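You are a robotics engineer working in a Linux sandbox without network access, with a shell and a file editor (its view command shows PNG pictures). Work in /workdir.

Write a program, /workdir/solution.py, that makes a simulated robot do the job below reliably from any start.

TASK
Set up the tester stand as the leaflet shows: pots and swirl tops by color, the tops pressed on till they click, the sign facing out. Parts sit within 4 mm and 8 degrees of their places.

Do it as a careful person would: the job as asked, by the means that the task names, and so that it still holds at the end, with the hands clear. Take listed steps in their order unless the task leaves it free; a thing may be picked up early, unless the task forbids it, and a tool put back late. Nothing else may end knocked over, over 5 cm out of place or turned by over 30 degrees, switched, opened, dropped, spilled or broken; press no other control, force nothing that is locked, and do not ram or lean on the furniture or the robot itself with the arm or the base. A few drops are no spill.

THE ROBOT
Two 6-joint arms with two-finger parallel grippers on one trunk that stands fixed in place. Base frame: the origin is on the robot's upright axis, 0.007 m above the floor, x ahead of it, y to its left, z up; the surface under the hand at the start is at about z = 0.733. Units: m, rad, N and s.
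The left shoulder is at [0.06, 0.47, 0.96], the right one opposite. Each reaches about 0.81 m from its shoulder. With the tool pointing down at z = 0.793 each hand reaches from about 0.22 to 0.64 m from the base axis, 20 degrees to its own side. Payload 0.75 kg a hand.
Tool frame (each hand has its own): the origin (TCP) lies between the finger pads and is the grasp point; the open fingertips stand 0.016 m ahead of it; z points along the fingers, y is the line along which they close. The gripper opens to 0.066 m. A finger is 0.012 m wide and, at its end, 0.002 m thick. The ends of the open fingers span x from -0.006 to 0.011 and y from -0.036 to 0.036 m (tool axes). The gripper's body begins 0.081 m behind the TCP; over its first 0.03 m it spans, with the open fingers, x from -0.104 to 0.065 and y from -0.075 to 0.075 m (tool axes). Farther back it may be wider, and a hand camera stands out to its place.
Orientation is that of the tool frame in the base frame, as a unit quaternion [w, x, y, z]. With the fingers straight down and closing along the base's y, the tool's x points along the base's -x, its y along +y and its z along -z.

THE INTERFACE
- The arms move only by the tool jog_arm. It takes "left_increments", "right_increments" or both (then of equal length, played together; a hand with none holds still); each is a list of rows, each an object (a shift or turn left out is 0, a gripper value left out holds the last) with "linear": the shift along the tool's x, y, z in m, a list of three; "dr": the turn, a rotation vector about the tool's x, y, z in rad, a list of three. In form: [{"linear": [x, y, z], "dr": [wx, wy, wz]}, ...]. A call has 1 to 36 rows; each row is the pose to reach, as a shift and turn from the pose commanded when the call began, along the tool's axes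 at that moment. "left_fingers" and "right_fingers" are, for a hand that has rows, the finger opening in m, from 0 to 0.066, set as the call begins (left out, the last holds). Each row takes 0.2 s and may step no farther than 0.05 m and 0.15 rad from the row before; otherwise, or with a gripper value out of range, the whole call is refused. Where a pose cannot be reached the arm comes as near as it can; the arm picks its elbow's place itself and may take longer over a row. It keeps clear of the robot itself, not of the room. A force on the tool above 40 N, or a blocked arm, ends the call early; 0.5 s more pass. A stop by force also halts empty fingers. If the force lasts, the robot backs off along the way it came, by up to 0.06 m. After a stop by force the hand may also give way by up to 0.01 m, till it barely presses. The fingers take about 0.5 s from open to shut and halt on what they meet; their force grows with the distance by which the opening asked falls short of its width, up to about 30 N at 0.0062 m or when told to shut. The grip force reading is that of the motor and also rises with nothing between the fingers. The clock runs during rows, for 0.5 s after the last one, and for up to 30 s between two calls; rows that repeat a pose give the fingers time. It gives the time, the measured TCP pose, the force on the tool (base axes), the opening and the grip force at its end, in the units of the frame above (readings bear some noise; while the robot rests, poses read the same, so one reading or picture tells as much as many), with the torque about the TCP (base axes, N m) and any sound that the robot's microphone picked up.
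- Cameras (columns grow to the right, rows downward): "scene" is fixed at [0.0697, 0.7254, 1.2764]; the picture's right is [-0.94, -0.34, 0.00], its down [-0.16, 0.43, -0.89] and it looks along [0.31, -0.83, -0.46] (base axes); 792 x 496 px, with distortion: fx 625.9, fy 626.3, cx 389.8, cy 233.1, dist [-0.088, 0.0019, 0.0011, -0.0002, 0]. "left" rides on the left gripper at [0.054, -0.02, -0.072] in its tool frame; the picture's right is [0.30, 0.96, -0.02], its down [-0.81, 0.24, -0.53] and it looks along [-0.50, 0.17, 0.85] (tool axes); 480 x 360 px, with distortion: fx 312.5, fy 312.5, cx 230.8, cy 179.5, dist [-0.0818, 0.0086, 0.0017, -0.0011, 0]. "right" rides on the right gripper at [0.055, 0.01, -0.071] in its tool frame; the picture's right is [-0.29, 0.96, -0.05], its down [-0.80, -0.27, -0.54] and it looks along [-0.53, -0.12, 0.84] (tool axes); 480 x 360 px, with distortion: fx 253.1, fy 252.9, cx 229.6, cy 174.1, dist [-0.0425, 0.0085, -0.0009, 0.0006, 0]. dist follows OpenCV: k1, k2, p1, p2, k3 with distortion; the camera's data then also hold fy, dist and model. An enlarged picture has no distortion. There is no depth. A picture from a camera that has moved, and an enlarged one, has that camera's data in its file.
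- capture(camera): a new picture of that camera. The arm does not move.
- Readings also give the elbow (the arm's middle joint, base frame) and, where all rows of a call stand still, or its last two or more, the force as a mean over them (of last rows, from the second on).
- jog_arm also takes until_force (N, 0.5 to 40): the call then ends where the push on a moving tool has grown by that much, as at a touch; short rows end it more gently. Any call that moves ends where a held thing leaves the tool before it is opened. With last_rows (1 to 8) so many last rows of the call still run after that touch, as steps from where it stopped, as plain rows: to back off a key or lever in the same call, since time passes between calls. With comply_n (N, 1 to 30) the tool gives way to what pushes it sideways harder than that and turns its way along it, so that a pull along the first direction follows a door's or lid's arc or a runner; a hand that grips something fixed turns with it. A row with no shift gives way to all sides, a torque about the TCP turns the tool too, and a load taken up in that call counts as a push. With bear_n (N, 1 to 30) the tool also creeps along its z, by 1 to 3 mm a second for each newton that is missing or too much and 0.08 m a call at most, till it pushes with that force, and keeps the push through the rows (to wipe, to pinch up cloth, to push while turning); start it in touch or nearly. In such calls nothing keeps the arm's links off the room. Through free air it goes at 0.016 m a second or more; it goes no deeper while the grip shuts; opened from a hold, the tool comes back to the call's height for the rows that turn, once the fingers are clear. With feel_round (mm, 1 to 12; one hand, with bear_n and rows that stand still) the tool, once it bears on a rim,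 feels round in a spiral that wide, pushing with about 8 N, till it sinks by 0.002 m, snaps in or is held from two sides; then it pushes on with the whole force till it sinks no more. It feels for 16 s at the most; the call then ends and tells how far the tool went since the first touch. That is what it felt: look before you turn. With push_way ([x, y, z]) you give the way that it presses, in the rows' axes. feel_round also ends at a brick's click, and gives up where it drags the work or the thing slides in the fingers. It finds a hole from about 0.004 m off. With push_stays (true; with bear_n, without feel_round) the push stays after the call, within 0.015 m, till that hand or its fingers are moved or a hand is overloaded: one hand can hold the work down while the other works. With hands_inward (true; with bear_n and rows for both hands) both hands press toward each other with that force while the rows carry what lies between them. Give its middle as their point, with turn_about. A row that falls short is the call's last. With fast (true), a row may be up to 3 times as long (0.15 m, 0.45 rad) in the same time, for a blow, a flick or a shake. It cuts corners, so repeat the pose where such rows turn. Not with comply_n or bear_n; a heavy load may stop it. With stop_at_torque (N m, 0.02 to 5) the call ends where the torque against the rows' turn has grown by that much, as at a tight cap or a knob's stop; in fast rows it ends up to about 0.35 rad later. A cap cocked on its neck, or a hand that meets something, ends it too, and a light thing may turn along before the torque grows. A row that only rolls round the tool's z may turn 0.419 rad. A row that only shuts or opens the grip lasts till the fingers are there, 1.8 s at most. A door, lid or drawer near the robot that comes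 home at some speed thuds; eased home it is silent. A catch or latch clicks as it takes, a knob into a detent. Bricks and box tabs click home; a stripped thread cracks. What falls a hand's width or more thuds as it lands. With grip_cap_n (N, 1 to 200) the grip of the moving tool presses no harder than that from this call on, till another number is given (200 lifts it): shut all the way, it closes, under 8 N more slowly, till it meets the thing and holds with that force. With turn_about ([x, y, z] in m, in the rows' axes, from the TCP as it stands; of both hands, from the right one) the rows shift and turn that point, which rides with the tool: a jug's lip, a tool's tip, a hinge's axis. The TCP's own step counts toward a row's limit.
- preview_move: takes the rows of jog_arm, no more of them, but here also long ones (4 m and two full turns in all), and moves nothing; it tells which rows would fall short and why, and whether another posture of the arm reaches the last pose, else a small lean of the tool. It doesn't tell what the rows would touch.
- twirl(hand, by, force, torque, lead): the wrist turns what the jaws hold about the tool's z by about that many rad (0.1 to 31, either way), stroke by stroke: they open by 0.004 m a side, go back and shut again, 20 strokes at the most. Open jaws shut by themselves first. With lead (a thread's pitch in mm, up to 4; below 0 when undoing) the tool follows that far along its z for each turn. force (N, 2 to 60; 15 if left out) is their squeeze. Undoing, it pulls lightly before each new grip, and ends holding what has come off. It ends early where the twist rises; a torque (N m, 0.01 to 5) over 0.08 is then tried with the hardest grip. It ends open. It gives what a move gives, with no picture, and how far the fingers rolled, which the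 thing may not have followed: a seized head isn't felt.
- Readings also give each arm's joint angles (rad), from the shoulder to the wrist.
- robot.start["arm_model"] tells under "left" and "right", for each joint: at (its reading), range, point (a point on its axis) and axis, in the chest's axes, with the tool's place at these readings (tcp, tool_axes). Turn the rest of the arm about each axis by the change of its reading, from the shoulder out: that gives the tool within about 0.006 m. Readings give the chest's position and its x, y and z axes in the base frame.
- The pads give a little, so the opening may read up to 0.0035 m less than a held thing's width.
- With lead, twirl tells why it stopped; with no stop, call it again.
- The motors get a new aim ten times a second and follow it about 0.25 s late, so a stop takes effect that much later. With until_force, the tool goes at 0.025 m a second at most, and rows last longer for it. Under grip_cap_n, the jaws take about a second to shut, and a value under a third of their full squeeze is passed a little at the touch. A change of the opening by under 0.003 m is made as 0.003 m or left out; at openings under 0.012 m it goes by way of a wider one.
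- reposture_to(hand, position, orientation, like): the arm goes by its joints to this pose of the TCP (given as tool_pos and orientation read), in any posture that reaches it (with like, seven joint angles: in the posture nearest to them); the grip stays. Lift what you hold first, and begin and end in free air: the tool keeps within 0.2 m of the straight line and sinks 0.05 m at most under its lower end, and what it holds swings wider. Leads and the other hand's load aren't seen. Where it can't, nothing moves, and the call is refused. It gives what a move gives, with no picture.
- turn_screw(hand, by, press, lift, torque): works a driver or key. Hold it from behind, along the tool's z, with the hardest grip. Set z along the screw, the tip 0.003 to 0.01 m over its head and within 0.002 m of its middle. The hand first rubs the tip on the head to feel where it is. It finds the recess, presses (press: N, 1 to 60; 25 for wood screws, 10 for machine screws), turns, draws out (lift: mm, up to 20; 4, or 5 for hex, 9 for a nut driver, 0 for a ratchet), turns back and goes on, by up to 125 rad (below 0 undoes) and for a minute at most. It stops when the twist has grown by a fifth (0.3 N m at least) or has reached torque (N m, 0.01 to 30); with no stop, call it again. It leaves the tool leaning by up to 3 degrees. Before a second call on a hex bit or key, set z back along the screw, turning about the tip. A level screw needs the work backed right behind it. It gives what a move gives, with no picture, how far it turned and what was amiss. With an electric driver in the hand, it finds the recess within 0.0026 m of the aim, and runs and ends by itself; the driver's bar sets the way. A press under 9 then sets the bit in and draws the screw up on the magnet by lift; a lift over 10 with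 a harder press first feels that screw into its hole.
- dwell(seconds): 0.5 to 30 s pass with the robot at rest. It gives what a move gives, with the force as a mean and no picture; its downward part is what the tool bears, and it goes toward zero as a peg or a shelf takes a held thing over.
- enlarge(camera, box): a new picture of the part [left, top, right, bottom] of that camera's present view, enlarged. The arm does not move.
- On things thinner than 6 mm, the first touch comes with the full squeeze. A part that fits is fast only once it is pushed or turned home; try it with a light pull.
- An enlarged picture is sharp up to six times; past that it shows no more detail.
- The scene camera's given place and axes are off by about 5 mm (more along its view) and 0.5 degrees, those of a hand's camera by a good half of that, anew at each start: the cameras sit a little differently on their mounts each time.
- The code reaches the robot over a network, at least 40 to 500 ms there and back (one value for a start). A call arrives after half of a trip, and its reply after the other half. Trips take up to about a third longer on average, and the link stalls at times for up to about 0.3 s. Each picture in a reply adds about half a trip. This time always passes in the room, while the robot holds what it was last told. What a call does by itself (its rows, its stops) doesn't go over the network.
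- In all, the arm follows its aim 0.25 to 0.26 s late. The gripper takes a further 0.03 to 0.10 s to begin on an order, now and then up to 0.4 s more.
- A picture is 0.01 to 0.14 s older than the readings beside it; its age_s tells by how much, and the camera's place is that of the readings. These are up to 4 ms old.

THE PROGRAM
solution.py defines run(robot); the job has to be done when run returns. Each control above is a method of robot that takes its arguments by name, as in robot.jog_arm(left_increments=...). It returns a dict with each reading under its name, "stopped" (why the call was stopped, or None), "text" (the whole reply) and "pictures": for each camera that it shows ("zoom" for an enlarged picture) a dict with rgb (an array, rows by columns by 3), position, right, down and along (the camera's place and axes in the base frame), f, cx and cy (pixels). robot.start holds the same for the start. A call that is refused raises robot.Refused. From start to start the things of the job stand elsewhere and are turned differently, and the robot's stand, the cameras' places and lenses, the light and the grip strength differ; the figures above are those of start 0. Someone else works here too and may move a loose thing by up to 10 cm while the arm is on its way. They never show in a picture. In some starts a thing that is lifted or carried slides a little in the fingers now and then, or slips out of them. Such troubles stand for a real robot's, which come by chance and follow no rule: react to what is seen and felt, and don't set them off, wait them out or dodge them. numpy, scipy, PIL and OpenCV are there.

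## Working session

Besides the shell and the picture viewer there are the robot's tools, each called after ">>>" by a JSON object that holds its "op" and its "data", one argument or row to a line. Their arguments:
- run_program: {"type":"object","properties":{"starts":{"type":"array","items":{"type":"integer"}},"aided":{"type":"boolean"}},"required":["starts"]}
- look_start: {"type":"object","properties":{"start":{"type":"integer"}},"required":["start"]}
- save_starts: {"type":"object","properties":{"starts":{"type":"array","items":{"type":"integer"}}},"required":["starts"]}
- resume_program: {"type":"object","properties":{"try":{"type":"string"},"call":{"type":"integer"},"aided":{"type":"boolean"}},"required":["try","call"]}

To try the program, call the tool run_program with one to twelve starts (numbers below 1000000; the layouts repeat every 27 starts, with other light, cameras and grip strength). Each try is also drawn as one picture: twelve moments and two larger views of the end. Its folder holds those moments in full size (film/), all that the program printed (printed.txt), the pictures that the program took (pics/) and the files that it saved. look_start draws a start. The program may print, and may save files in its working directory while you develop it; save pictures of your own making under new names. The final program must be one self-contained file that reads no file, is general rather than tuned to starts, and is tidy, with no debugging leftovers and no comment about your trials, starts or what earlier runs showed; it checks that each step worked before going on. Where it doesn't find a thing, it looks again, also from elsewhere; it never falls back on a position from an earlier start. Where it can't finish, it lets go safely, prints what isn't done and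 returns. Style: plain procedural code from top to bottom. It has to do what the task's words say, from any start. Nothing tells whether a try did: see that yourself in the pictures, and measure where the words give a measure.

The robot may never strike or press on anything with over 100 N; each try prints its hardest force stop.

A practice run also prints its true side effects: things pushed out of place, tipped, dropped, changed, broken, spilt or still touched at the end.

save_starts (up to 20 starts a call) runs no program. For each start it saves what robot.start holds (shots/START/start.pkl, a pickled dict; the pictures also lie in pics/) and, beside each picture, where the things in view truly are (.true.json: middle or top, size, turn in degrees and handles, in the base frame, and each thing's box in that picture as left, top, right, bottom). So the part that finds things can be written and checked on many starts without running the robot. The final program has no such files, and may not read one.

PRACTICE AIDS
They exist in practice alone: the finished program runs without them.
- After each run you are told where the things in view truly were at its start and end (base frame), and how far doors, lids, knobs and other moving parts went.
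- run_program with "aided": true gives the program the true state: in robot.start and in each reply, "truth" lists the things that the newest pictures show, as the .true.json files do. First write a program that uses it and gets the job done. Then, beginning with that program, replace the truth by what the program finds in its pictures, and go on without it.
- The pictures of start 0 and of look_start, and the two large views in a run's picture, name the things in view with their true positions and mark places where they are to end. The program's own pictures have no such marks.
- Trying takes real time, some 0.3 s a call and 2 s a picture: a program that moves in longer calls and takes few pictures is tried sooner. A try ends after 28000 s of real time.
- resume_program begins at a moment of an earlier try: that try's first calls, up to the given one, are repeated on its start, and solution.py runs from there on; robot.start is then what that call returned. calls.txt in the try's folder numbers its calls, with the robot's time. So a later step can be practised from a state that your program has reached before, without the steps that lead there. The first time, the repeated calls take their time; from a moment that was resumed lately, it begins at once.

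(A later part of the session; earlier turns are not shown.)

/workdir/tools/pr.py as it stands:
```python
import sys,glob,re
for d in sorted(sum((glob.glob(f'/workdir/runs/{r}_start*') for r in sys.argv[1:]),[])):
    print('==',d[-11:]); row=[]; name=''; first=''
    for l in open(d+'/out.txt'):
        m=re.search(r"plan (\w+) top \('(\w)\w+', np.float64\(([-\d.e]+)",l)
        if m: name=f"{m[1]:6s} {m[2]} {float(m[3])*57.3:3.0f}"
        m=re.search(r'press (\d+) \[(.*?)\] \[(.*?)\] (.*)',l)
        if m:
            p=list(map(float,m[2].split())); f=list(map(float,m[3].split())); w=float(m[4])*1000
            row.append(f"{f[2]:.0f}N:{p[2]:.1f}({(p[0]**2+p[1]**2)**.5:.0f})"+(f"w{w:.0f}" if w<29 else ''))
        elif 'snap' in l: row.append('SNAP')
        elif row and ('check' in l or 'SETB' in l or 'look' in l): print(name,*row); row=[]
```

>>> {"op": "run_program", "data": {
  "starts": [27,30,31,33,34,36,37,38,39,40],
  "aided": true
}}

```text
start 27: the program ran to its end; ended at 597 s after 369 calls; force stops 0; side effects: none; picture: runs/025_start27/film.png
truly, at the start (base frame, m): tester stand middle [0.409, 0.028, 0.754], turned -96.0 degrees; red tester pot middle [0.623, 0.268, 0.745], turned 57.0 degrees; orange tester pot middle [0.504, 0.277, 0.745], turned 157.0 degrees; yellow tester pot middle [0.236, 0.118, 0.745], turned 159.0 degrees; green tester pot middle [0.451, 0.25, 0.745], turned -105.0 degrees; blue tester pot middle [0.535, 0.201, 0.745], turned -68.0 degrees; tester sign middle [0.685, -0.217, 0.788], turned -80.0 degrees; red swirl top middle [0.518, -0.119, 0.75], turned -99.0 degrees; orange swirl top middle [0.602, -0.092, 0.75], turned 158.0 degrees; yellow swirl top middle [0.557, -0.254, 0.75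], turned -119.0 degrees; green swirl top middle [0.548, -0.317, 0.75], turned 118.0 degrees; blue swirl top middle [0.445, -0.151, 0.75], turned -28.0 degrees; shelf divider middle [0.464, -0.429, 0.764], turned -85.0 degrees; shelf divider middle [0.497, -0.458, 0.764], turned -77.0 degrees; glue stick pack middle [0.612, -0.425, 0.778], turned -68.0 degrees; shelf divider middle [0.507, -0.513, 0.764], turned -81.0 degrees
truly, at the end (base frame, m): tester stand middle [0.409, 0.028, 0.754], turned -96.0 degrees; red tester pot middle [0.413, 0.139, 0.769], turned 18.0 degrees; orange tester pot middle [0.407, 0.083, 0.769], turned 131.0 degrees; yellow tester pot middle [0.401, 0.029, 0.769], turned -100.0 degrees; green tester pot middle [0.395, -0.026, 0.769], turned -127.0 degrees; blue tester pot middle [0.39, -0.08, 0.769], turned -99.0 degrees; tester sign middle [0.449, 0.023, 0.807], turned -96.0 degrees; red swirl top middle [0.413, 0.139, 0.794], turned 172.0 degrees; orange swirl top middle [0.407, 0.083, 0.794], turned -169.0 degrees; yellow swirl top middle [0.401, 0.029, 0.794], turned -102.0 degrees; green swirl top middle [0.395, -0.026, 0.794], turned 155.0 degrees; blue swirl top middle [0.39, -0.08, 0.794], turned -58.0 degrees; shelf divider middle [0.464, -0.429, 0.764], turned -85.0 degrees; shelf divider middle [0.497, -0.458, 0.764], turned -77.0 degrees; shelf divider middle [0.507, -0.513, 0.764], turned -81.0 degrees; glue stick pack middle [0.612, -0.425, 0.778], turned -68.0 degrees
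The tester stand is set up.

start 30: the program ran to its end; ended at 695 s after 466 calls; force stops 1, the hardest at 54 N; side effects: none; picture: runs/025_start30/film.png
truly, at the start (base frame, m): tester stand middle [0.491, -0.059, 0.758], turned 17.0 degrees; red tester pot middle [0.386, -0.334, 0.748], turned -13.0 degrees; orange tester pot middle [0.504, 0.1, 0.748], turned 171.0 degrees; yellow tester pot middle [0.357, -0.219, 0.748], turned -86.0 degrees; green tester pot middle [0.583, -0.302, 0.748], turned -104.0 degrees; blue tester pot middle [0.56, 0.27, 0.748], turned -27.0 degrees; tester sign middle [0.706, -0.296, 0.797], turned -92.0 degrees; red swirl top middle [0.587, 0.159, 0.753], turned 90.0 degrees; orange swirl top middle [0.552, -0.201, 0.753], turned 93.0 degrees; yellow swirl top middle [0.338, 0.133, 0.753], turned -95.0 degrees; green swirl top middle [0.419, 0.211, 0.753], turned 2.0 degrees; blue swirl top middle [0.647, -0.241, 0.753], turned 152.0 degrees; shelf divider middle [0.503, -0.5, 0.764], turned -88.0 degrees
truly, at the end (base frame, m): tester stand middle [0.491, -0.059, 0.758], turned 17.0 degrees; red tester pot middle [0.375, -0.102, 0.775], turned 14.0 degrees; orange tester pot middle [0.434, -0.085, 0.775], turned 124.0 degrees; yellow tester pot middle [0.493, -0.067, 0.775], turned -113.0 degrees; green tester pot middle [0.552, -0.049, 0.775], turned -83.0 degrees; blue tester pot middle [0.612, -0.031, 0.775], turned -80.0 degrees; tester sign middle [0.706, -0.296, 0.797], turned -92.0 degrees; red swirl top middle [0.375, -0.102, 0.803], turned 74.0 degrees; orange swirl top middle [0.434, -0.085, 0.803], turned 108.0 degrees; yellow swirl top middle [0.493, -0.067, 0.803], turned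 -117.0 degrees; green swirl top middle [0.552, -0.049, 0.803], turned -25.0 degrees; blue swirl top middle [0.612, -0.031, 0.803], turned 141.0 degrees; shelf divider middle [0.503, -0.5, 0.764], turned -88.0 degrees; shelf divider middle [0.506, -0.552, 0.764], turned -88.0 degrees; shelf divider middle [0.508, -0.594, 0.764], turned -88.0 degrees; glue stick pack middle [0.609, -0.485, 0.778], turned -85.0 degrees
Setback: the right arm was stopped: stopped in row 2 (right hand): the held thing left the tool; the commanded pose is now the measured one
Setback: the right arm was stopped: stopped in row 12 (right hand): the held thing left the tool; the commanded pose is now the measured one
Setback: the right arm was stopped: stopped in row 3 (right hand): the held thing left the tool; the commanded pose is now the measured one
Setback: the right arm was stopped: stopped in row 6 (right hand): the held thing left the tool; the commanded pose is now the measured one
Setback: the blue top did not click
Setback: the right arm was stopped: stopped in row 3 (right hand): the force on the tool passed its limit at 54 N (the readings are from after the stop); the commanded pose is now the measured one
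Setback: the blue top did not click
Setback: the right arm was stopped: stopped in row 5 (right hand): the held thing left the tool; the commanded pose is now the measured one
Setback: the right arm was stopped: stopped in row 3 (right hand): the held thing left the tool; the commanded pose is now the measured one
Setback: the right arm was stopped: stopped in row 3 (right hand): the held thing left the tool; the commanded pose is now the measured one
Not done: blue top, sign

start 31: the program ran to its end; ended at 1023 s after 649 calls; force stops 0; side effects: none; picture: runs/025_start31/film.png
truly, at the start (base frame, m): tester stand middle [0.533, -0.005, 0.77], turned -84.0 degrees; red tester pot middle [0.382, -0.276, 0.761], turned 53.0 degrees; orange tester pot middle [0.491, 0.231, 0.761], turned -104.0 degrees; yellow tester pot middle [0.371, -0.165, 0.761], turned 83.0 degrees; green tester pot middle [0.424, 0.113, 0.761], turned -129.0 degrees; blue tester pot middle [0.521, -0.295, 0.761], turned -90.0 degrees; tester sign middle [0.681, -0.236, 0.805], turned -72.0 degrees; red swirl top middle [0.497, -0.213, 0.766], turned -59.0 degrees; orange swirl top middle [0.629, 0.166, 0.766], turned 66.0 degrees; yellow swirl top middle [0.616, 0.27, 0.766], turned 101.0 degrees; green swirl top middle [0.565, -0.35, 0.766], turned 20.0 degrees; blue swirl top middle [0.413, 0.185, 0.766], turned -73.0 degrees; shelf divider middle [0.445, -0.457, 0.779], turned -91.0 degrees; glue stick pack middle [0.546, -0.43, 0.793], turned -78.0 degrees; shelf divider middle [0.444, -0.499, 0.779], turned -91.0 degrees; shelf divider middle [0.443, -0.541, 0.779], turned -91.0 degrees
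truly, at the end (base frame, m): tester stand middle [0.533, -0.006, 0.77], turned -84.0 degrees; red tester pot middle [0.514, 0.105, 0.786], turned 112.0 degrees; orange tester pot middle [0.519, 0.05, 0.786], turned -88.0 degrees; yellow tester pot middle [0.526, -0.006, 0.786], turned -4.0 degrees; green tester pot middle [0.531, -0.062, 0.786], turned -118.0 degrees; blue tester pot middle [0.537, -0.118, 0.786], turned -60.0 degrees; tester sign middle [0.697, -0.233, 0.767], turned -75.0 degrees; red swirl top middle [0.514, 0.105, 0.811], turned -17.0 degrees; orange swirl top middle [0.519, 0.05, 0.811], turned 66.0 degrees; yellow swirl top middle [0.526, -0.006, 0.811], turned 93.0 degrees; green swirl top middle [0.531, -0.062, 0.811], turned 122.0 degrees; blue swirl top middle [0.537, -0.118, 0.811], turned -94.0 degrees; shelf divider middle [0.445, -0.457, 0.779], turned -91.0 degrees; shelf divider middle [0.444, -0.499, 0.779], turned -91.0 degrees; shelf divider middle [0.443, -0.541, 0.779], turned -91.0 degrees; glue stick pack middle [0.546, -0.43, 0.793], turned -78.0 degrees
Setback: the fingers have no good hold on the sign
Setback: the sign is not where it was
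Setback: the sign is nowhere to be seen
Setback: the sign is nowhere to be seen
Setback: the sign is nowhere to be seen
Setback: the sign is nowhere to be seen
Setback: the sign is nowhere to be seen
Setback: the sign is nowhere to be seen
Setback: the sign is nowhere to be seen
Setback: the sign is nowhere to be seen
Not done: sign

start 33: the program ran to its end; ended at 573 s after 366 calls; force stops 0; side effects: none; picture: runs/025_start33/film.png
truly, at the start (base frame, m): tester stand middle [0.429, -0.045, 0.768], turned 156.0 degrees; red tester pot middle [0.429, -0.284, 0.757], turned 11.0 degrees; orange tester pot middle [0.376, -0.348, 0.757], turned 116.0 degrees; yellow tester pot middle [0.369, 0.166, 0.757], turned 129.0 degrees; green tester pot middle [0.279, 0.164, 0.757], turned -112.0 degrees; blue tester pot middle [0.339, -0.261, 0.757], turned 87.0 degrees; tester sign middle [0.685, -0.317, 0.807], turned -86.0 degrees; red swirl top middle [0.395, 0.265, 0.763], turned 8.0 degrees; orange swirl top middle [0.619, -0.267, 0.763], turned 87.0 degrees; yellow swirl top middle [0.483, 0.331, 0.763], turned 137.0 degrees; green swirl top middle [0.489, -0.232, 0.763], turned -163.0 degrees; blue swirl top middle [0.53, 0.183, 0.763], turned 90.0 degrees; leaflet middle [0.761, 0.072, 0.879], turned -92.0 degrees
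truly, at the end (base frame, m): tester stand middle [0.429, -0.045, 0.768], turned 156.0 degrees; yellow tester pot middle [0.433, -0.037, 0.786], turned 74.0 degrees; green tester pot middle [0.376, -0.012, 0.786], turned -22.0 degrees; blue tester pot middle [0.318, 0.013, 0.786], turned 82.0 degrees; tester sign middle [0.411, -0.085, 0.829], turned 156.0 degrees; orange swirl top middle [0.489, -0.063, 0.813], turned 93.0 degrees; yellow swirl top middle [0.433, -0.037, 0.813], turned 56.0 degrees; green swirl top middle [0.376, -0.012, 0.813], turned -164.0 degrees; blue swirl top middle [0.318, 0.013, 0.813], turned 61.0 degrees; shelf divider middle [0.478, -0.539, 0.771], turned -86.0 degrees; shelf divider middle [0.481, -0.576, 0.771], turned -86.0 degrees; shelf divider middle [0.483, -0.613, 0.771], turned -86.0 degrees; glue stick pack middle [0.588, -0.494, 0.786], turned -112.0 degrees; tape pack middle [0.609, -0.589, 0.784], turned -131.0 degrees; crayon box middle [0.689, -0.466, 0.789], turned -135.0 degrees
The tester stand is set up.

start 34: the program ran to its end; ended at 820 s after 485 calls; force stops 0; side effects: none; picture: runs/025_start34/film.png
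truly, at the start (base frame, m): tester stand middle [0.507, -0.071, 0.769], turned 7.0 degrees; red tester pot middle [0.572, 0.084, 0.759], turned -123.0 degrees; orange tester pot middle [0.353, 0.175, 0.759], turned 134.0 degrees; yellow tester pot middle [0.64, 0.326, 0.759], turned 115.0 degrees; green tester pot middle [0.445, -0.293, 0.759], turned 50.0 degrees; blue tester pot middle [0.489, -0.409, 0.759], turned -96.0 degrees; tester sign middle [0.739, -0.336, 0.805], turned -82.0 degrees; red swirl top middle [0.347, 0.062, 0.765], turned 83.0 degrees; orange swirl top middle [0.657, -0.24, 0.765], turned -162.0 degrees; yellow swirl top middle [0.556, -0.211, 0.765], turned 49.0 degrees; green swirl top middle [0.5, -0.279, 0.765], turned 74.0 degrees; blue swirl top middle [0.438, 0.02, 0.765], turned 11.0 degrees; glue stick pack middle [0.623, -0.51, 0.793], turned -83.0 degrees; shelf divider middle [0.55, -0.571, 0.776], turned -82.0 degrees
truly, at the end (base frame, m): tester stand middle [0.507, -0.071, 0.769], turned 7.0 degrees; red tester pot middle [0.394, -0.093, 0.785], turned -144.0 degrees; orange tester pot middle [0.451, -0.086, 0.785], turned 19.0 degrees; yellow tester pot middle [0.509, -0.079, 0.785], turned 108.0 degrees; green tester pot middle [0.565, -0.072, 0.785], turned 20.0 degrees; blue tester pot middle [0.622, -0.064, 0.785], turned -82.0 degrees; tester sign middle [0.739, -0.336, 0.805], turned -82.0 degrees; red swirl top middle [0.347, 0.062, 0.765], turned 83.0 degrees; orange swirl top middle [0.657, -0.24, 0.765], turned -162.0 degrees; yellow swirl top middle [0.556, -0.211, 0.765], turned 49.0 degrees; green swirl top middle [0.46, -0.357, 0.765], turned 74.0 degrees; blue swirl top middle [0.409, -0.239, 0.765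], turned -164.0 degrees; shelf divider middle [0.55, -0.571, 0.776], turned -82.0 degrees; shelf divider middle [0.556, -0.61, 0.776], turned -82.0 degrees; glue stick pack middle [0.623, -0.51, 0.793], turned -83.0 degrees; shelf divider middle [0.567, -0.659, 0.776], turned -83.0 degrees
Setback: the blue pot is not where it was
Setback: the blue pot is nowhere to be seen
Setback: the blue pot is nowhere to be seen
Setback: the blue pot is nowhere to be seen
Setback: the blue pot is nowhere to be seen
Setback: the blue pot is nowhere to be seen
Setback: the blue pot is nowhere to be seen
Setback: the blue pot is nowhere to be seen
Setback: the blue pot is nowhere to be seen
Setback: the blue pot is nowhere to be seen
Setback: the blue pot is nowhere to be seen
Not done: blue pot, red top, orange top, yellow top, green top, blue top, sign

start 36: the program ran to its end; ended at 603 s after 350 calls; force stops 0; side effects: none; picture: runs/025_start36/film.png
truly, at the start (base frame, m): tester stand middle [0.461, 0.071, 0.771], turned 33.0 degrees; red tester pot middle [0.525, -0.285, 0.761], turned -27.0 degrees; orange tester pot middle [0.505, -0.215, 0.761], turned -14.0 degrees; yellow tester pot middle [0.344, -0.16, 0.761], turned 120.0 degrees; green tester pot middle [0.341, 0.296, 0.761], turned -54.0 degrees; blue tester pot middle [0.575, 0.287, 0.761], turned -172.0 degrees; tester sign middle [0.641, -0.265, 0.809], turned -90.0 degrees; red swirl top middle [0.574, 0.432, 0.767], turned -88.0 degrees; orange swirl top middle [0.41, 0.368, 0.767], turned -81.0 degrees; yellow swirl top middle [0.413, 0.258, 0.767], turned -80.0 degrees; green swirl top middle [0.7, -0.111, 0.767], turned -71.0 degrees; blue swirl top middle [0.412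, -0.197, 0.767], turned 109.0 degrees; glue stick pack middle [0.523, -0.425, 0.794], turned -91.0 degrees; shelf divider middle [0.405, -0.463, 0.776], turned -92.0 degrees
truly, at the end (base frame, m): tester stand middle [0.461, 0.071, 0.771], turned 33.0 degrees; red tester pot middle [0.365, -0.002, 0.788], turned 8.0 degrees; orange tester pot middle [0.416, 0.031, 0.788], turned 10.0 degrees; green tester pot middle [0.515, 0.096, 0.788], turned -87.0 degrees; blue tester pot middle [0.566, 0.13, 0.788], turned -172.0 degrees; tester sign middle [0.437, 0.106, 0.829], turned 33.0 degrees; red swirl top middle [0.365, -0.002, 0.815], turned -95.0 degrees; orange swirl top middle [0.416, 0.031, 0.815], turned -56.0 degrees; yellow swirl top middle [0.466, 0.063, 0.815], turned -64.0 degrees; green swirl top middle [0.515, 0.096, 0.815], turned -18.0 degrees; blue swirl top middle [0.566, 0.13, 0.815], turned -157.0 degrees; shelf divider middle [0.405, -0.463, 0.776], turned -92.0 degrees; shelf divider middle [0.404, -0.501, 0.776], turned -92.0 degrees; shelf divider middle [0.351, -0.55, 0.774], turned -85.0 degrees; tape pack middle [0.487, -0.531, 0.786], turned -116.0 degrees; glue stick pack middle [0.523, -0.425, 0.794], turned -91.0 degrees
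The tester stand is set up.

start 37: the program ran to its end; ended at 638 s after 424 calls; force stops 0; side effects: none; picture: runs/025_start37/film.png
truly, at the start (base frame, m): tester stand middle [0.423, -0.075, 0.764], turned -16.0 degrees; red tester pot middle [0.362, -0.38, 0.754], turned 120.0 degrees; orange tester pot middle [0.487, -0.363, 0.754], turned -73.0 degrees; yellow tester pot middle [0.438, 0.224, 0.754], turned -92.0 degrees; green tester pot middle [0.552, 0.066, 0.754], turned -60.0 degrees; blue tester pot middle [0.56, 0.142, 0.754], turned -107.0 degrees; tester sign middle [0.597, -0.451, 0.8], turned -102.0 degrees; red swirl top middle [0.472, -0.421, 0.76], turned -66.0 degrees; orange swirl top middle [0.389, -0.267, 0.76], turned 110.0 degrees; yellow swirl top middle [0.529, 0.24, 0.76], turned -1.0 degrees; green swirl top middle [0.613, 0.201, 0.76], turned 41.0 degrees; blue swirl top middle [0.574, -0.355, 0.76], turned -83.0 degrees
truly, at the end (base frame, m): tester stand middle [0.423, -0.075, 0.764], turned -16.0 degrees; red tester pot middle [0.31, -0.051, 0.78], turned 134.0 degrees; orange tester pot middle [0.366, -0.066, 0.78], turned -67.0 degrees; yellow tester pot middle [0.421, -0.083, 0.78], turned 141.0 degrees; green tester pot middle [0.476, -0.097, 0.78], turned -73.0 degrees; blue tester pot middle [0.531, -0.114, 0.78], turned -151.0 degrees; tester sign middle [0.434, -0.031, 0.82], turned -16.0 degrees; red swirl top middle [0.31, -0.051, 0.805], turned -41.0 degrees; orange swirl top middle [0.366, -0.066, 0.805], turned 97.0 degrees; yellow swirl top middle [0.421, -0.083, 0.805], turned -1.0 degrees; green swirl top middle [0.476, -0.097, 0.805], turned -14.0 degrees; blue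 swirl top middle [0.531, -0.114, 0.805], turned -38.0 degrees; shelf divider middle [0.303, -0.604, 0.773], turned -107.0 degrees; glue stick pack middle [0.445, -0.597, 0.786], turned -113.0 degrees; shelf divider middle [0.332, -0.645, 0.773], turned -102.0 degrees; shelf divider middle [0.323, -0.687, 0.773], turned -102.0 degrees
Setback: the right arm was stopped: stopped in row 1 (right hand): the held thing left the tool; the commanded pose is now the measured one
Setback: the red top is not where it was
The tester stand is set up.

start 38: the program ran to its end; ended at 516 s after 354 calls; force stops 0; side effects: none; picture: runs/025_start38/film.png
truly, at the start (base frame, m): tester stand middle [0.465, 0.084, 0.758], turned 136.0 degrees; red tester pot middle [0.554, -0.308, 0.748], turned 21.0 degrees; orange tester pot middle [0.446, -0.135, 0.748], turned 0.0 degrees; yellow tester pot middle [0.627, 0.338, 0.748], turned -78.0 degrees; green tester pot middle [0.544, 0.23, 0.748], turned -60.0 degrees; blue tester pot middle [0.521, 0.354, 0.748], turned 39.0 degrees; tester sign middle [0.671, -0.273, 0.797], turned -97.0 degrees; red swirl top middle [0.538, -0.189, 0.754], turned 100.0 degrees; orange swirl top middle [0.304, -0.156, 0.754], turned 95.0 degrees; yellow swirl top middle [0.56, 0.302, 0.754], turned -106.0 degrees; green swirl top middle [0.602, -0.229, 0.754], turned -146.0 degrees; blue swirl top middle [0.708, 0.41, 0.754], turned -88.0 degrees; shelf divider middle [0.427, -0.444, 0.766], turned -97.0 degrees; shelf divider middle [0.421, -0.487, 0.766], turned -97.0 degrees
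truly, at the end (base frame, m): tester stand middle [0.465, 0.084, 0.758], turned 136.0 degrees; red tester pot middle [0.561, 0.004, 0.776], turned 137.0 degrees; orange tester pot middle [0.517, 0.047, 0.776], turned 110.0 degrees; yellow tester pot middle [0.471, 0.091, 0.776], turned -110.0 degrees; blue tester pot middle [0.381, 0.176, 0.776], turned 11.0 degrees; tester sign middle [0.433, 0.049, 0.819], turned 137.0 degrees; red swirl top middle [0.561, 0.004, 0.803], turned -172.0 degrees; orange swirl top middle [0.517, 0.047, 0.803], turned -178.0 degrees; yellow swirl top middle [0.471, 0.091, 0.803], turned -130.0 degrees; green swirl top middle [0.427, 0.133, 0.803], turned -78.0 degrees; blue swirl top middle [0.381, 0.176, 0.803], turned -157.0 degrees; shelf divider middle [0.427, -0.444, 0.766], turned -97.0 degrees; shelf divider middle [0.421, -0.487, 0.766], turned -97.0 degrees; shelf divider middle [0.415, -0.53, 0.766], turned -97.0 degrees; glue stick pack middle [0.548, -0.449, 0.781], turned -95.0 degrees; tape pack middle [0.516, -0.558, 0.776], turned -69.0 degrees
The tester stand is set up.

start 39: the program ran to its end; ended at 486 s after 329 calls; force stops 0; side effects: none; picture: runs/025_start39/film.png
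truly, at the start (base frame, m): tester stand middle [0.447, 0.03, 0.754], turned 35.0 degrees; red tester pot middle [0.575, -0.287, 0.744], turned -172.0 degrees; orange tester pot middle [0.397, 0.205, 0.744], turned 120.0 degrees; yellow tester pot middle [0.497, -0.38, 0.744], turned 44.0 degrees; green tester pot middle [0.648, 0.107, 0.744], turned 16.0 degrees; blue tester pot middle [0.295, -0.2, 0.744], turned -14.0 degrees; tester sign middle [0.73, -0.255, 0.79], turned -75.0 degrees; red swirl top middle [0.501, 0.223, 0.75], turned 108.0 degrees; orange swirl top middle [0.462, -0.327, 0.75], turned 145.0 degrees; yellow swirl top middle [0.239, 0.174, 0.75], turned -140.0 degrees; green swirl top middle [0.313, 0.155, 0.75], turned -23.0 degrees; blue swirl top middle [0.5, -0.233, 0.75], turned -91.0 degrees
truly, at the end (base frame, m): tester stand middle [0.447, 0.03, 0.754], turned 35.0 degrees; red tester pot middle [0.356, -0.044, 0.77], turned -134.0 degrees; orange tester pot middle [0.404, -0.011, 0.77], turned 61.0 degrees; yellow tester pot middle [0.451, 0.023, 0.77], turned 40.0 degrees; green tester pot middle [0.499, 0.056, 0.77], turned 50.0 degrees; blue tester pot middle [0.546, 0.091, 0.77], turned 5.0 degrees; tester sign middle [0.73, -0.255, 0.79], turned -75.0 degrees; red swirl top middle [0.501, 0.223, 0.75], turned 108.0 degrees; orange swirl top middle [0.462, -0.327, 0.75], turned 145.0 degrees; yellow swirl top middle [0.353, 0.148, 0.75], turned -135.0 degrees; green swirl top middle [0.499, 0.056, 0.796], turned 48.0 degrees; blue swirl top middle [0.546, 0.091, 0.796], turned -49.0 degrees; shelf divider middle [0.568, -0.508, 0.762], turned -75.0 degrees; shelf divider middle [0.572, -0.54, 0.762], turned -74.0 degrees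; shelf divider middle [0.597, -0.569, 0.762], turned -66.0 degrees; glue stick pack middle [0.657, -0.447, 0.774], turned -109.0 degrees
Setback: the blue top can't be set down as it is held
Setback: the blue top can't be set down as it is held
Setback: the blue top can't be set down as it is held
Setback: the yellow pot is not where it was
Setback: the left arm was stopped: stopped in row 32 (left hand): the held thing left the tool; the commanded pose is now the measured one
Setback: there is no way to bring the yellow pot to its place
Setback: there is no way to bring the yellow pot to its place
Setback: there is no way to bring the yellow pot to its place
Setback: there is no way to bring the yellow pot to its place
Setback: there is no way to bring the yellow pot to its place
Setback: there is no way to bring the yellow pot to its place
Setback: there is no way to bring the yellow pot to its place
Setback: there is no way to bring the yellow pot to its place
Setback: there is no way to bring the yellow pot to its place
Not done: yellow pot, red top, orange top, yellow top, sign

start 40: the program ran to its end; ended at 652 s after 401 calls; force stops 0; side effects: none; picture: runs/025_start40/film.png
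truly, at the start (base frame, m): tester stand middle [0.458, -0.106, 0.771], turned 174.0 degrees; red tester pot middle [0.571, -0.255, 0.762], turned -134.0 degrees; orange tester pot middle [0.637, 0.121, 0.762], turned -10.0 degrees; yellow tester pot middle [0.547, 0.291, 0.762], turned 65.0 degrees; green tester pot middle [0.469, 0.284, 0.762], turned -36.0 degrees; blue tester pot middle [0.308, 0.066, 0.762], turned 21.0 degrees; tester sign middle [0.627, -0.368, 0.809], turned -95.0 degrees; red swirl top middle [0.47, -0.233, 0.767], turned 56.0 degrees; orange swirl top middle [0.3, -0.287, 0.767], turned 175.0 degrees; yellow swirl top middle [0.534, -0.296, 0.767], turned 92.0 degrees; green swirl top middle [0.517, 0.073, 0.767], turned 1.0 degrees; blue swirl top middle [0.431, -0.368, 0.767], turned 103.0 degrees; glue stick pack middle [0.487, -0.52, 0.793], turned -129.0 degrees; shelf divider middle [0.392, -0.552, 0.78], turned -95.0 degrees; crayon box middle [0.583, -0.515, 0.794], turned -152.0 degrees; shelf divider middle [0.388, -0.595, 0.78], turned -95.0 degrees
truly, at the end (base frame, m): tester stand middle [0.458, -0.106, 0.771], turned 174.0 degrees; red tester pot middle [0.577, -0.111, 0.788], turned -122.0 degrees; orange tester pot middle [0.518, -0.105, 0.788], turned 0.0 degrees; yellow tester pot middle [0.459, -0.098, 0.788], turned -56.0 degrees; green tester pot middle [0.399, -0.091, 0.788], turned -162.0 degrees; blue tester pot middle [0.341, -0.085, 0.788], turned -22.0 degrees; tester sign middle [0.452, -0.15, 0.829], turned 174.0 degrees; red swirl top middle [0.577, -0.111, 0.815], turned 91.0 degrees; orange swirl top middle [0.518, -0.105, 0.815], turned 164.0 degrees; yellow swirl top middle [0.459, -0.098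, 0.815], turned 101.0 degrees; green swirl top middle [0.399, -0.091, 0.815], turned -16.0 degrees; blue swirl top middle [0.341, -0.085, 0.815], turned 112.0 degrees; shelf divider middle [0.392, -0.552, 0.78], turned -95.0 degrees; shelf divider middle [0.388, -0.595, 0.78], turned -95.0 degrees; glue stick pack middle [0.487, -0.52, 0.793], turned -129.0 degrees; shelf divider middle [0.392, -0.628, 0.78], turned -95.0 degrees
Setback: the orange top is not where it was
The tester stand is set up.
```

```bash
cd /workdir; python3 tools/pr.py 025 | cut -c1-200; awk '/plan blue top/,0' runs/025_start30/out.txt | cut -c1-210 | sed -n 1,16p
```

```text
== 025_start27
yellow r  10 13N:0.5(1) SNAP 16N:-0.5(0)
green  r  10 13N:-0.1(0) SNAP 16N:-0.9(1)
orange r  28 11N:-0.2(2) 15N:-0.4(1)
orange r  28 11N:-0.1(0)w19 14N:-1.7(1)w20 SNAP 18N:-3.1(1)w20
blue   r   0 10N:0.4(0) 16N:0.1(0)
blue   r   0 10N:-0.2(1)w19 15N:-1.5(0)w20 SNAP 17N:-2.5(0)w20
red    l   0 13N:0.5(1) 16N:0.4(1) SNAP
== 025_start30
blue   r  36 11N:-0.1(1) 14N:-0.2(1) 18N:-0.3(2)
blue   r  36 12N:-7.3(7)w20 21N:-8.2(7)w20 SNAP 23N:-8.8(9)w21
blue   r  36 12N:-7.7(7)w21 21N:-8.3(7)w21 24N:-8.7(9)w21
blue   r  36 14N:-7.9(7)w21 21N:-8.1(7)w21 22N:-8.5(9)w21 27N:-8.5(10)w21 32N:-8.7(12)w21
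green  l  45 SNAP 12N:-1.4(1)
yellow r  28 9N:-0.0(1) 14N:-0.3(1) SNAP 15N:-1.1(1)
orange r  10 11N:1.1(1) SNAP 11N:0.3(1)
red    l  28 10N:-0.4(1) SNAP 13N:-1.3(1)
red    l  28 14N:-4.9(6)w20 17N:-8.1(7)w22 22N:-8.6(8)w22 26N:-8.9(12)w21 31N:-9.1(16)w21
red    l  28 15N:-8.3(7)w22 20N:-8.3(8)w22 24N:-8.7(10)w21 26N:-8.6(14)w22 28N:-8.6(14)w22
red    l  28 16N:-5.5(8)w21 22N:-8.3(12)w21 27N:-10.0(14)w21 27N:-11.1(16)w22 34N:-13.2(20)w21
red    l  28 16N:-7.8(7)w22 22N:-8.2(8)w22 22N:-8.5(11)w22 26N:-8.4(14)w21
red    l  28 13N:-5.9(6)w21 19N:-6.3(6)w21 19N:-8.0(8)w22 24N:-8.1(8)w22 32N:-8.6(10)w22 31N:-8.7(13)w21
== 025_start31
yellow l  28 12N:-0.3(1) 15N:-0.4(1) 16N:-0.6(1)
yellow l  28 11N:-0.5(2)w19 15N:-1.4(2)w20 17N:-1.8(3)w20 20N:-2.5(3)w20 SNAP 21N:-3.1(3)w21
green  r  20 10N:-0.1(1) 14N:-0.3(1) SNAP 18N:-1.2(1)
orange l  28 12N:-0.1(1) 14N:-0.2(1) 18N:-0.3(1)
orange l  28 12N:-0.3(1)w18 16N:-0.6(1)w18 17N:-1.1(2)w18 SNAP 21N:-1.3(2)w18
blue   r  20 13N:0.7(1) 15N:0.7(1)
blue   r  20 11N:-0.6(2)w20 13N:-1.7(3)w20 17N:-2.1(2)w20 SNAP 17N:-3.0(2)w20
red    l  10 12N:0.1(0) SNAP 16N:-0.9(0)
== 025_start33
red    l  45 11N:-0.5(1) 13N:-0.7(1)
red    l  45 13N:-1.8(3)w22 15N:-1.9(3)w22 18N:-3.3(3)w23 SNAP 19N:-4.8(5)w24
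orange r  20 9N:0.8(1) 14N:0.6(1) SNAP 16N:-0.5(1)
yellow l  20 13N:0.1(2) 15N:0.1(2)
yellow l  20 13N:-0.1(1)w22 15N:-0.4(1)w22 18N:-0.8(0)w22 20N:-1.2(0)w23 SNAP 22N:-2.7(1)w23
green  r  10 14N:-0.7(0) 13N:-0.8(0) SNAP 18N:-1.7(1)
blue   l   0 14N:0.2(0) SNAP 17N:-1.0(0)
== 025_start34
== 025_start36
blue   l  20 11N:0.5(2) SNAP 14N:-0.5(2)
green  r  55 SNAP 11N:0.0(1)
yellow l  10 13N:-0.7(1) 15N:-0.8(1) SNAP 16N:-2.0(1)
orange l  10 10N:-0.6(1) SNAP 14N:-1.6(1)
red    l  10 12N:-0.7(1) SNAP 14N:-1.9(1)
== 025_start37
blue   r  20 11N:-0.3(1) 15N:-0.4(1)
blue   r  20 14N:-0.5(1)w20 16N:-1.1(1)w20 SNAP 18N:-2.6(2)w20
green  l  36 14N:0.1(2) 16N:-0.0(2)
green  l  36 10N:-0.2(1)w20 16N:-0.9(1)w20 16N:-1.8(0)w20 SNAP 20N:-2.9(0)w20
yellow l  28 SNAP 13N:-0.9(1)
orange r   0 10N:0.1(1) 17N:-0.4(2)
orange r   0 13N:-0.2(1)w18 16N:-0.2(1)w18 18N:-0.3(2)w18 SNAP 20N:-1.1(1)w18
red    r  10 12N:-0.9(1) 17N:-1.0(0)
red    r  10 12N:-0.9(1)w20 17N:-2.4(1)w20 SNAP 19N:-3.2(1)w20
== 025_start38
red    r  36 12N:-0.5(1) SNAP 13N:-1.0(1)
orange l  36 12N:-0.7(1) SNAP 13N:-2.5(1)
yellow l   0 13N:0.2(0) SNAP 14N:-0.9(1)
green  r  36 13N:1.0(1) 14N:0.9(1) 17N:0.6(1)
green  r  36 14N:0.2(0)w20 19N:-0.1(0)w20 19N:-0.2(1)w20 SNAP 19N:-1.0(1)w20
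blue   l  20 11N:0.4(1) 15N:0.0(1) SNAP 15N:-0.8(1)
== 025_start39
blue   r  45 12N:-0.7(1)
blue   r  45 10N:-0.5(3)w20 SNAP 15N:-2.7(3)w20
green  l  10 11N:0.4(1) 16N:0.2(1)
green  l  10 11N:-1.0(2)w20 15N:-1.2(1)w20 18N:-1.6(1)w20 SNAP 18N:-3.1(1)w21
== 025_start40
red    r  20 11N:-0.1(1) 14N:-0.1(1)
red    r  20 10N:0.0(2)w20 14N:-1.0(2)w21 16N:-1.2(2)w21 SNAP 18N:-3.0(2)w21
orange r  10 10N:0.6(1) 15N:0.3(1)
orange r  10 9N:0.7(1)w20 13N:-0.0(1)w21 18N:-0.7(0)w21 19N:-1.0(0)w21 SNAP 21N:-2.2(0)w22
yellow r   0 12N:0.6(1) SNAP 16N:-0.6(1)
green  l  28 10N:-0.8(2) 14N:-1.0(2) 16N:-1.1(2)
green  l  28 11N:-0.1(0)w20 SNAP 14N:-2.0(1)w21
blue   r   0 12N:0.1(1) 16N:-0.1(1)
blue   r   0 10N:0.4(0)w20 13N:-0.3(1)w20 18N:-0.9(1)w21 SNAP 20N:-2.5(1)w21
[253 #165] plan blue top ('right', np.float64(0.6283185307179586)) 1 [ 0.611 -0.029  0.783] [1.346 1.159] 6.505536454250142
[257 #167] look blue top err[0.8, 2.2, -0.4] tilt 0.0/0 True 0.93 chi5; ['sign']
[259 #169] servo ok 2 [1.1 0.4 0.5] turn [ 0.5 -0.6  0.5] F [-4.3 -1.   2.3]
[259 #170] look blue top err[0.8, 2.2, -0.4] tilt 0.0/0 True 0.93 chi0; ['sign']
[264 #174] servo ok 4 [1.  0.  0.3] turn [ 0.8 -0.5  0.3] F [-3.1 -1.2  0.3]
[267 #177] look blue top err[1.2, 2.2, -1.9] tilt 0.8/0 True 0.91 chi3; ['sign']
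[270 #179] look stand err[0.0, 1.9, -1.1] tilt 0.0/0 yaw0.2 True 0.95 chi1; blue pot err[0.0, 1.9, -0.8] tilt 0.8/0 True 0.96 chi1; blue top err[0.3, 2.3, -1.1] tilt 1.2/1 True 0.90 chi2; []
[274 #182] servo ok 3 [ 0.5 -0.4  1.1] turn [ 0.  -0.2 -0.1] F [ 8.   6.2 -2. ]
[278 #185] servo FAILED 3 [-1.7 -0.1 -3. ] turn [-0.2  0.2  0.2] F [-0.5 -0.6  4.5]
[281 #188] servo ok 3 [ 0.4 -0.3  0.1] turn [ 0.1 -0.2 -0. ] F [0.9 0.7 0.1]
[283 #189] servo ok 1 [ 0.2 -0.4  0.9] turn [ 0.1  0.  -0.1] F [0.8 1.6 1.2]
[284 #190] press 9 [-1.  -0.9 -0.1] [ 4.9  2.6 10.9] 0.0345
[286 #191] press 12 [-0.9 -1.  -0.2] [-2.   0.1 14.1] 0.0345
[287 #192] press 15 [-1.1 -1.4 -0.3] [-0.1 -0.2 18.4] 0.0345
[294 #196] check True blue top err[-0.1, 1.9, -2.3] tilt 0.2/0 True 0.93 off[-0.3  0.  -0.1];
[296 #198] look stand err[0.0, 1.8, -1.1] tilt 0.0/0 yaw0.2 True 0.92 chi-1; blue top err[-0.1, 2.0, -2.3] tilt 0.2/0 True 0.92 chi1; []
```

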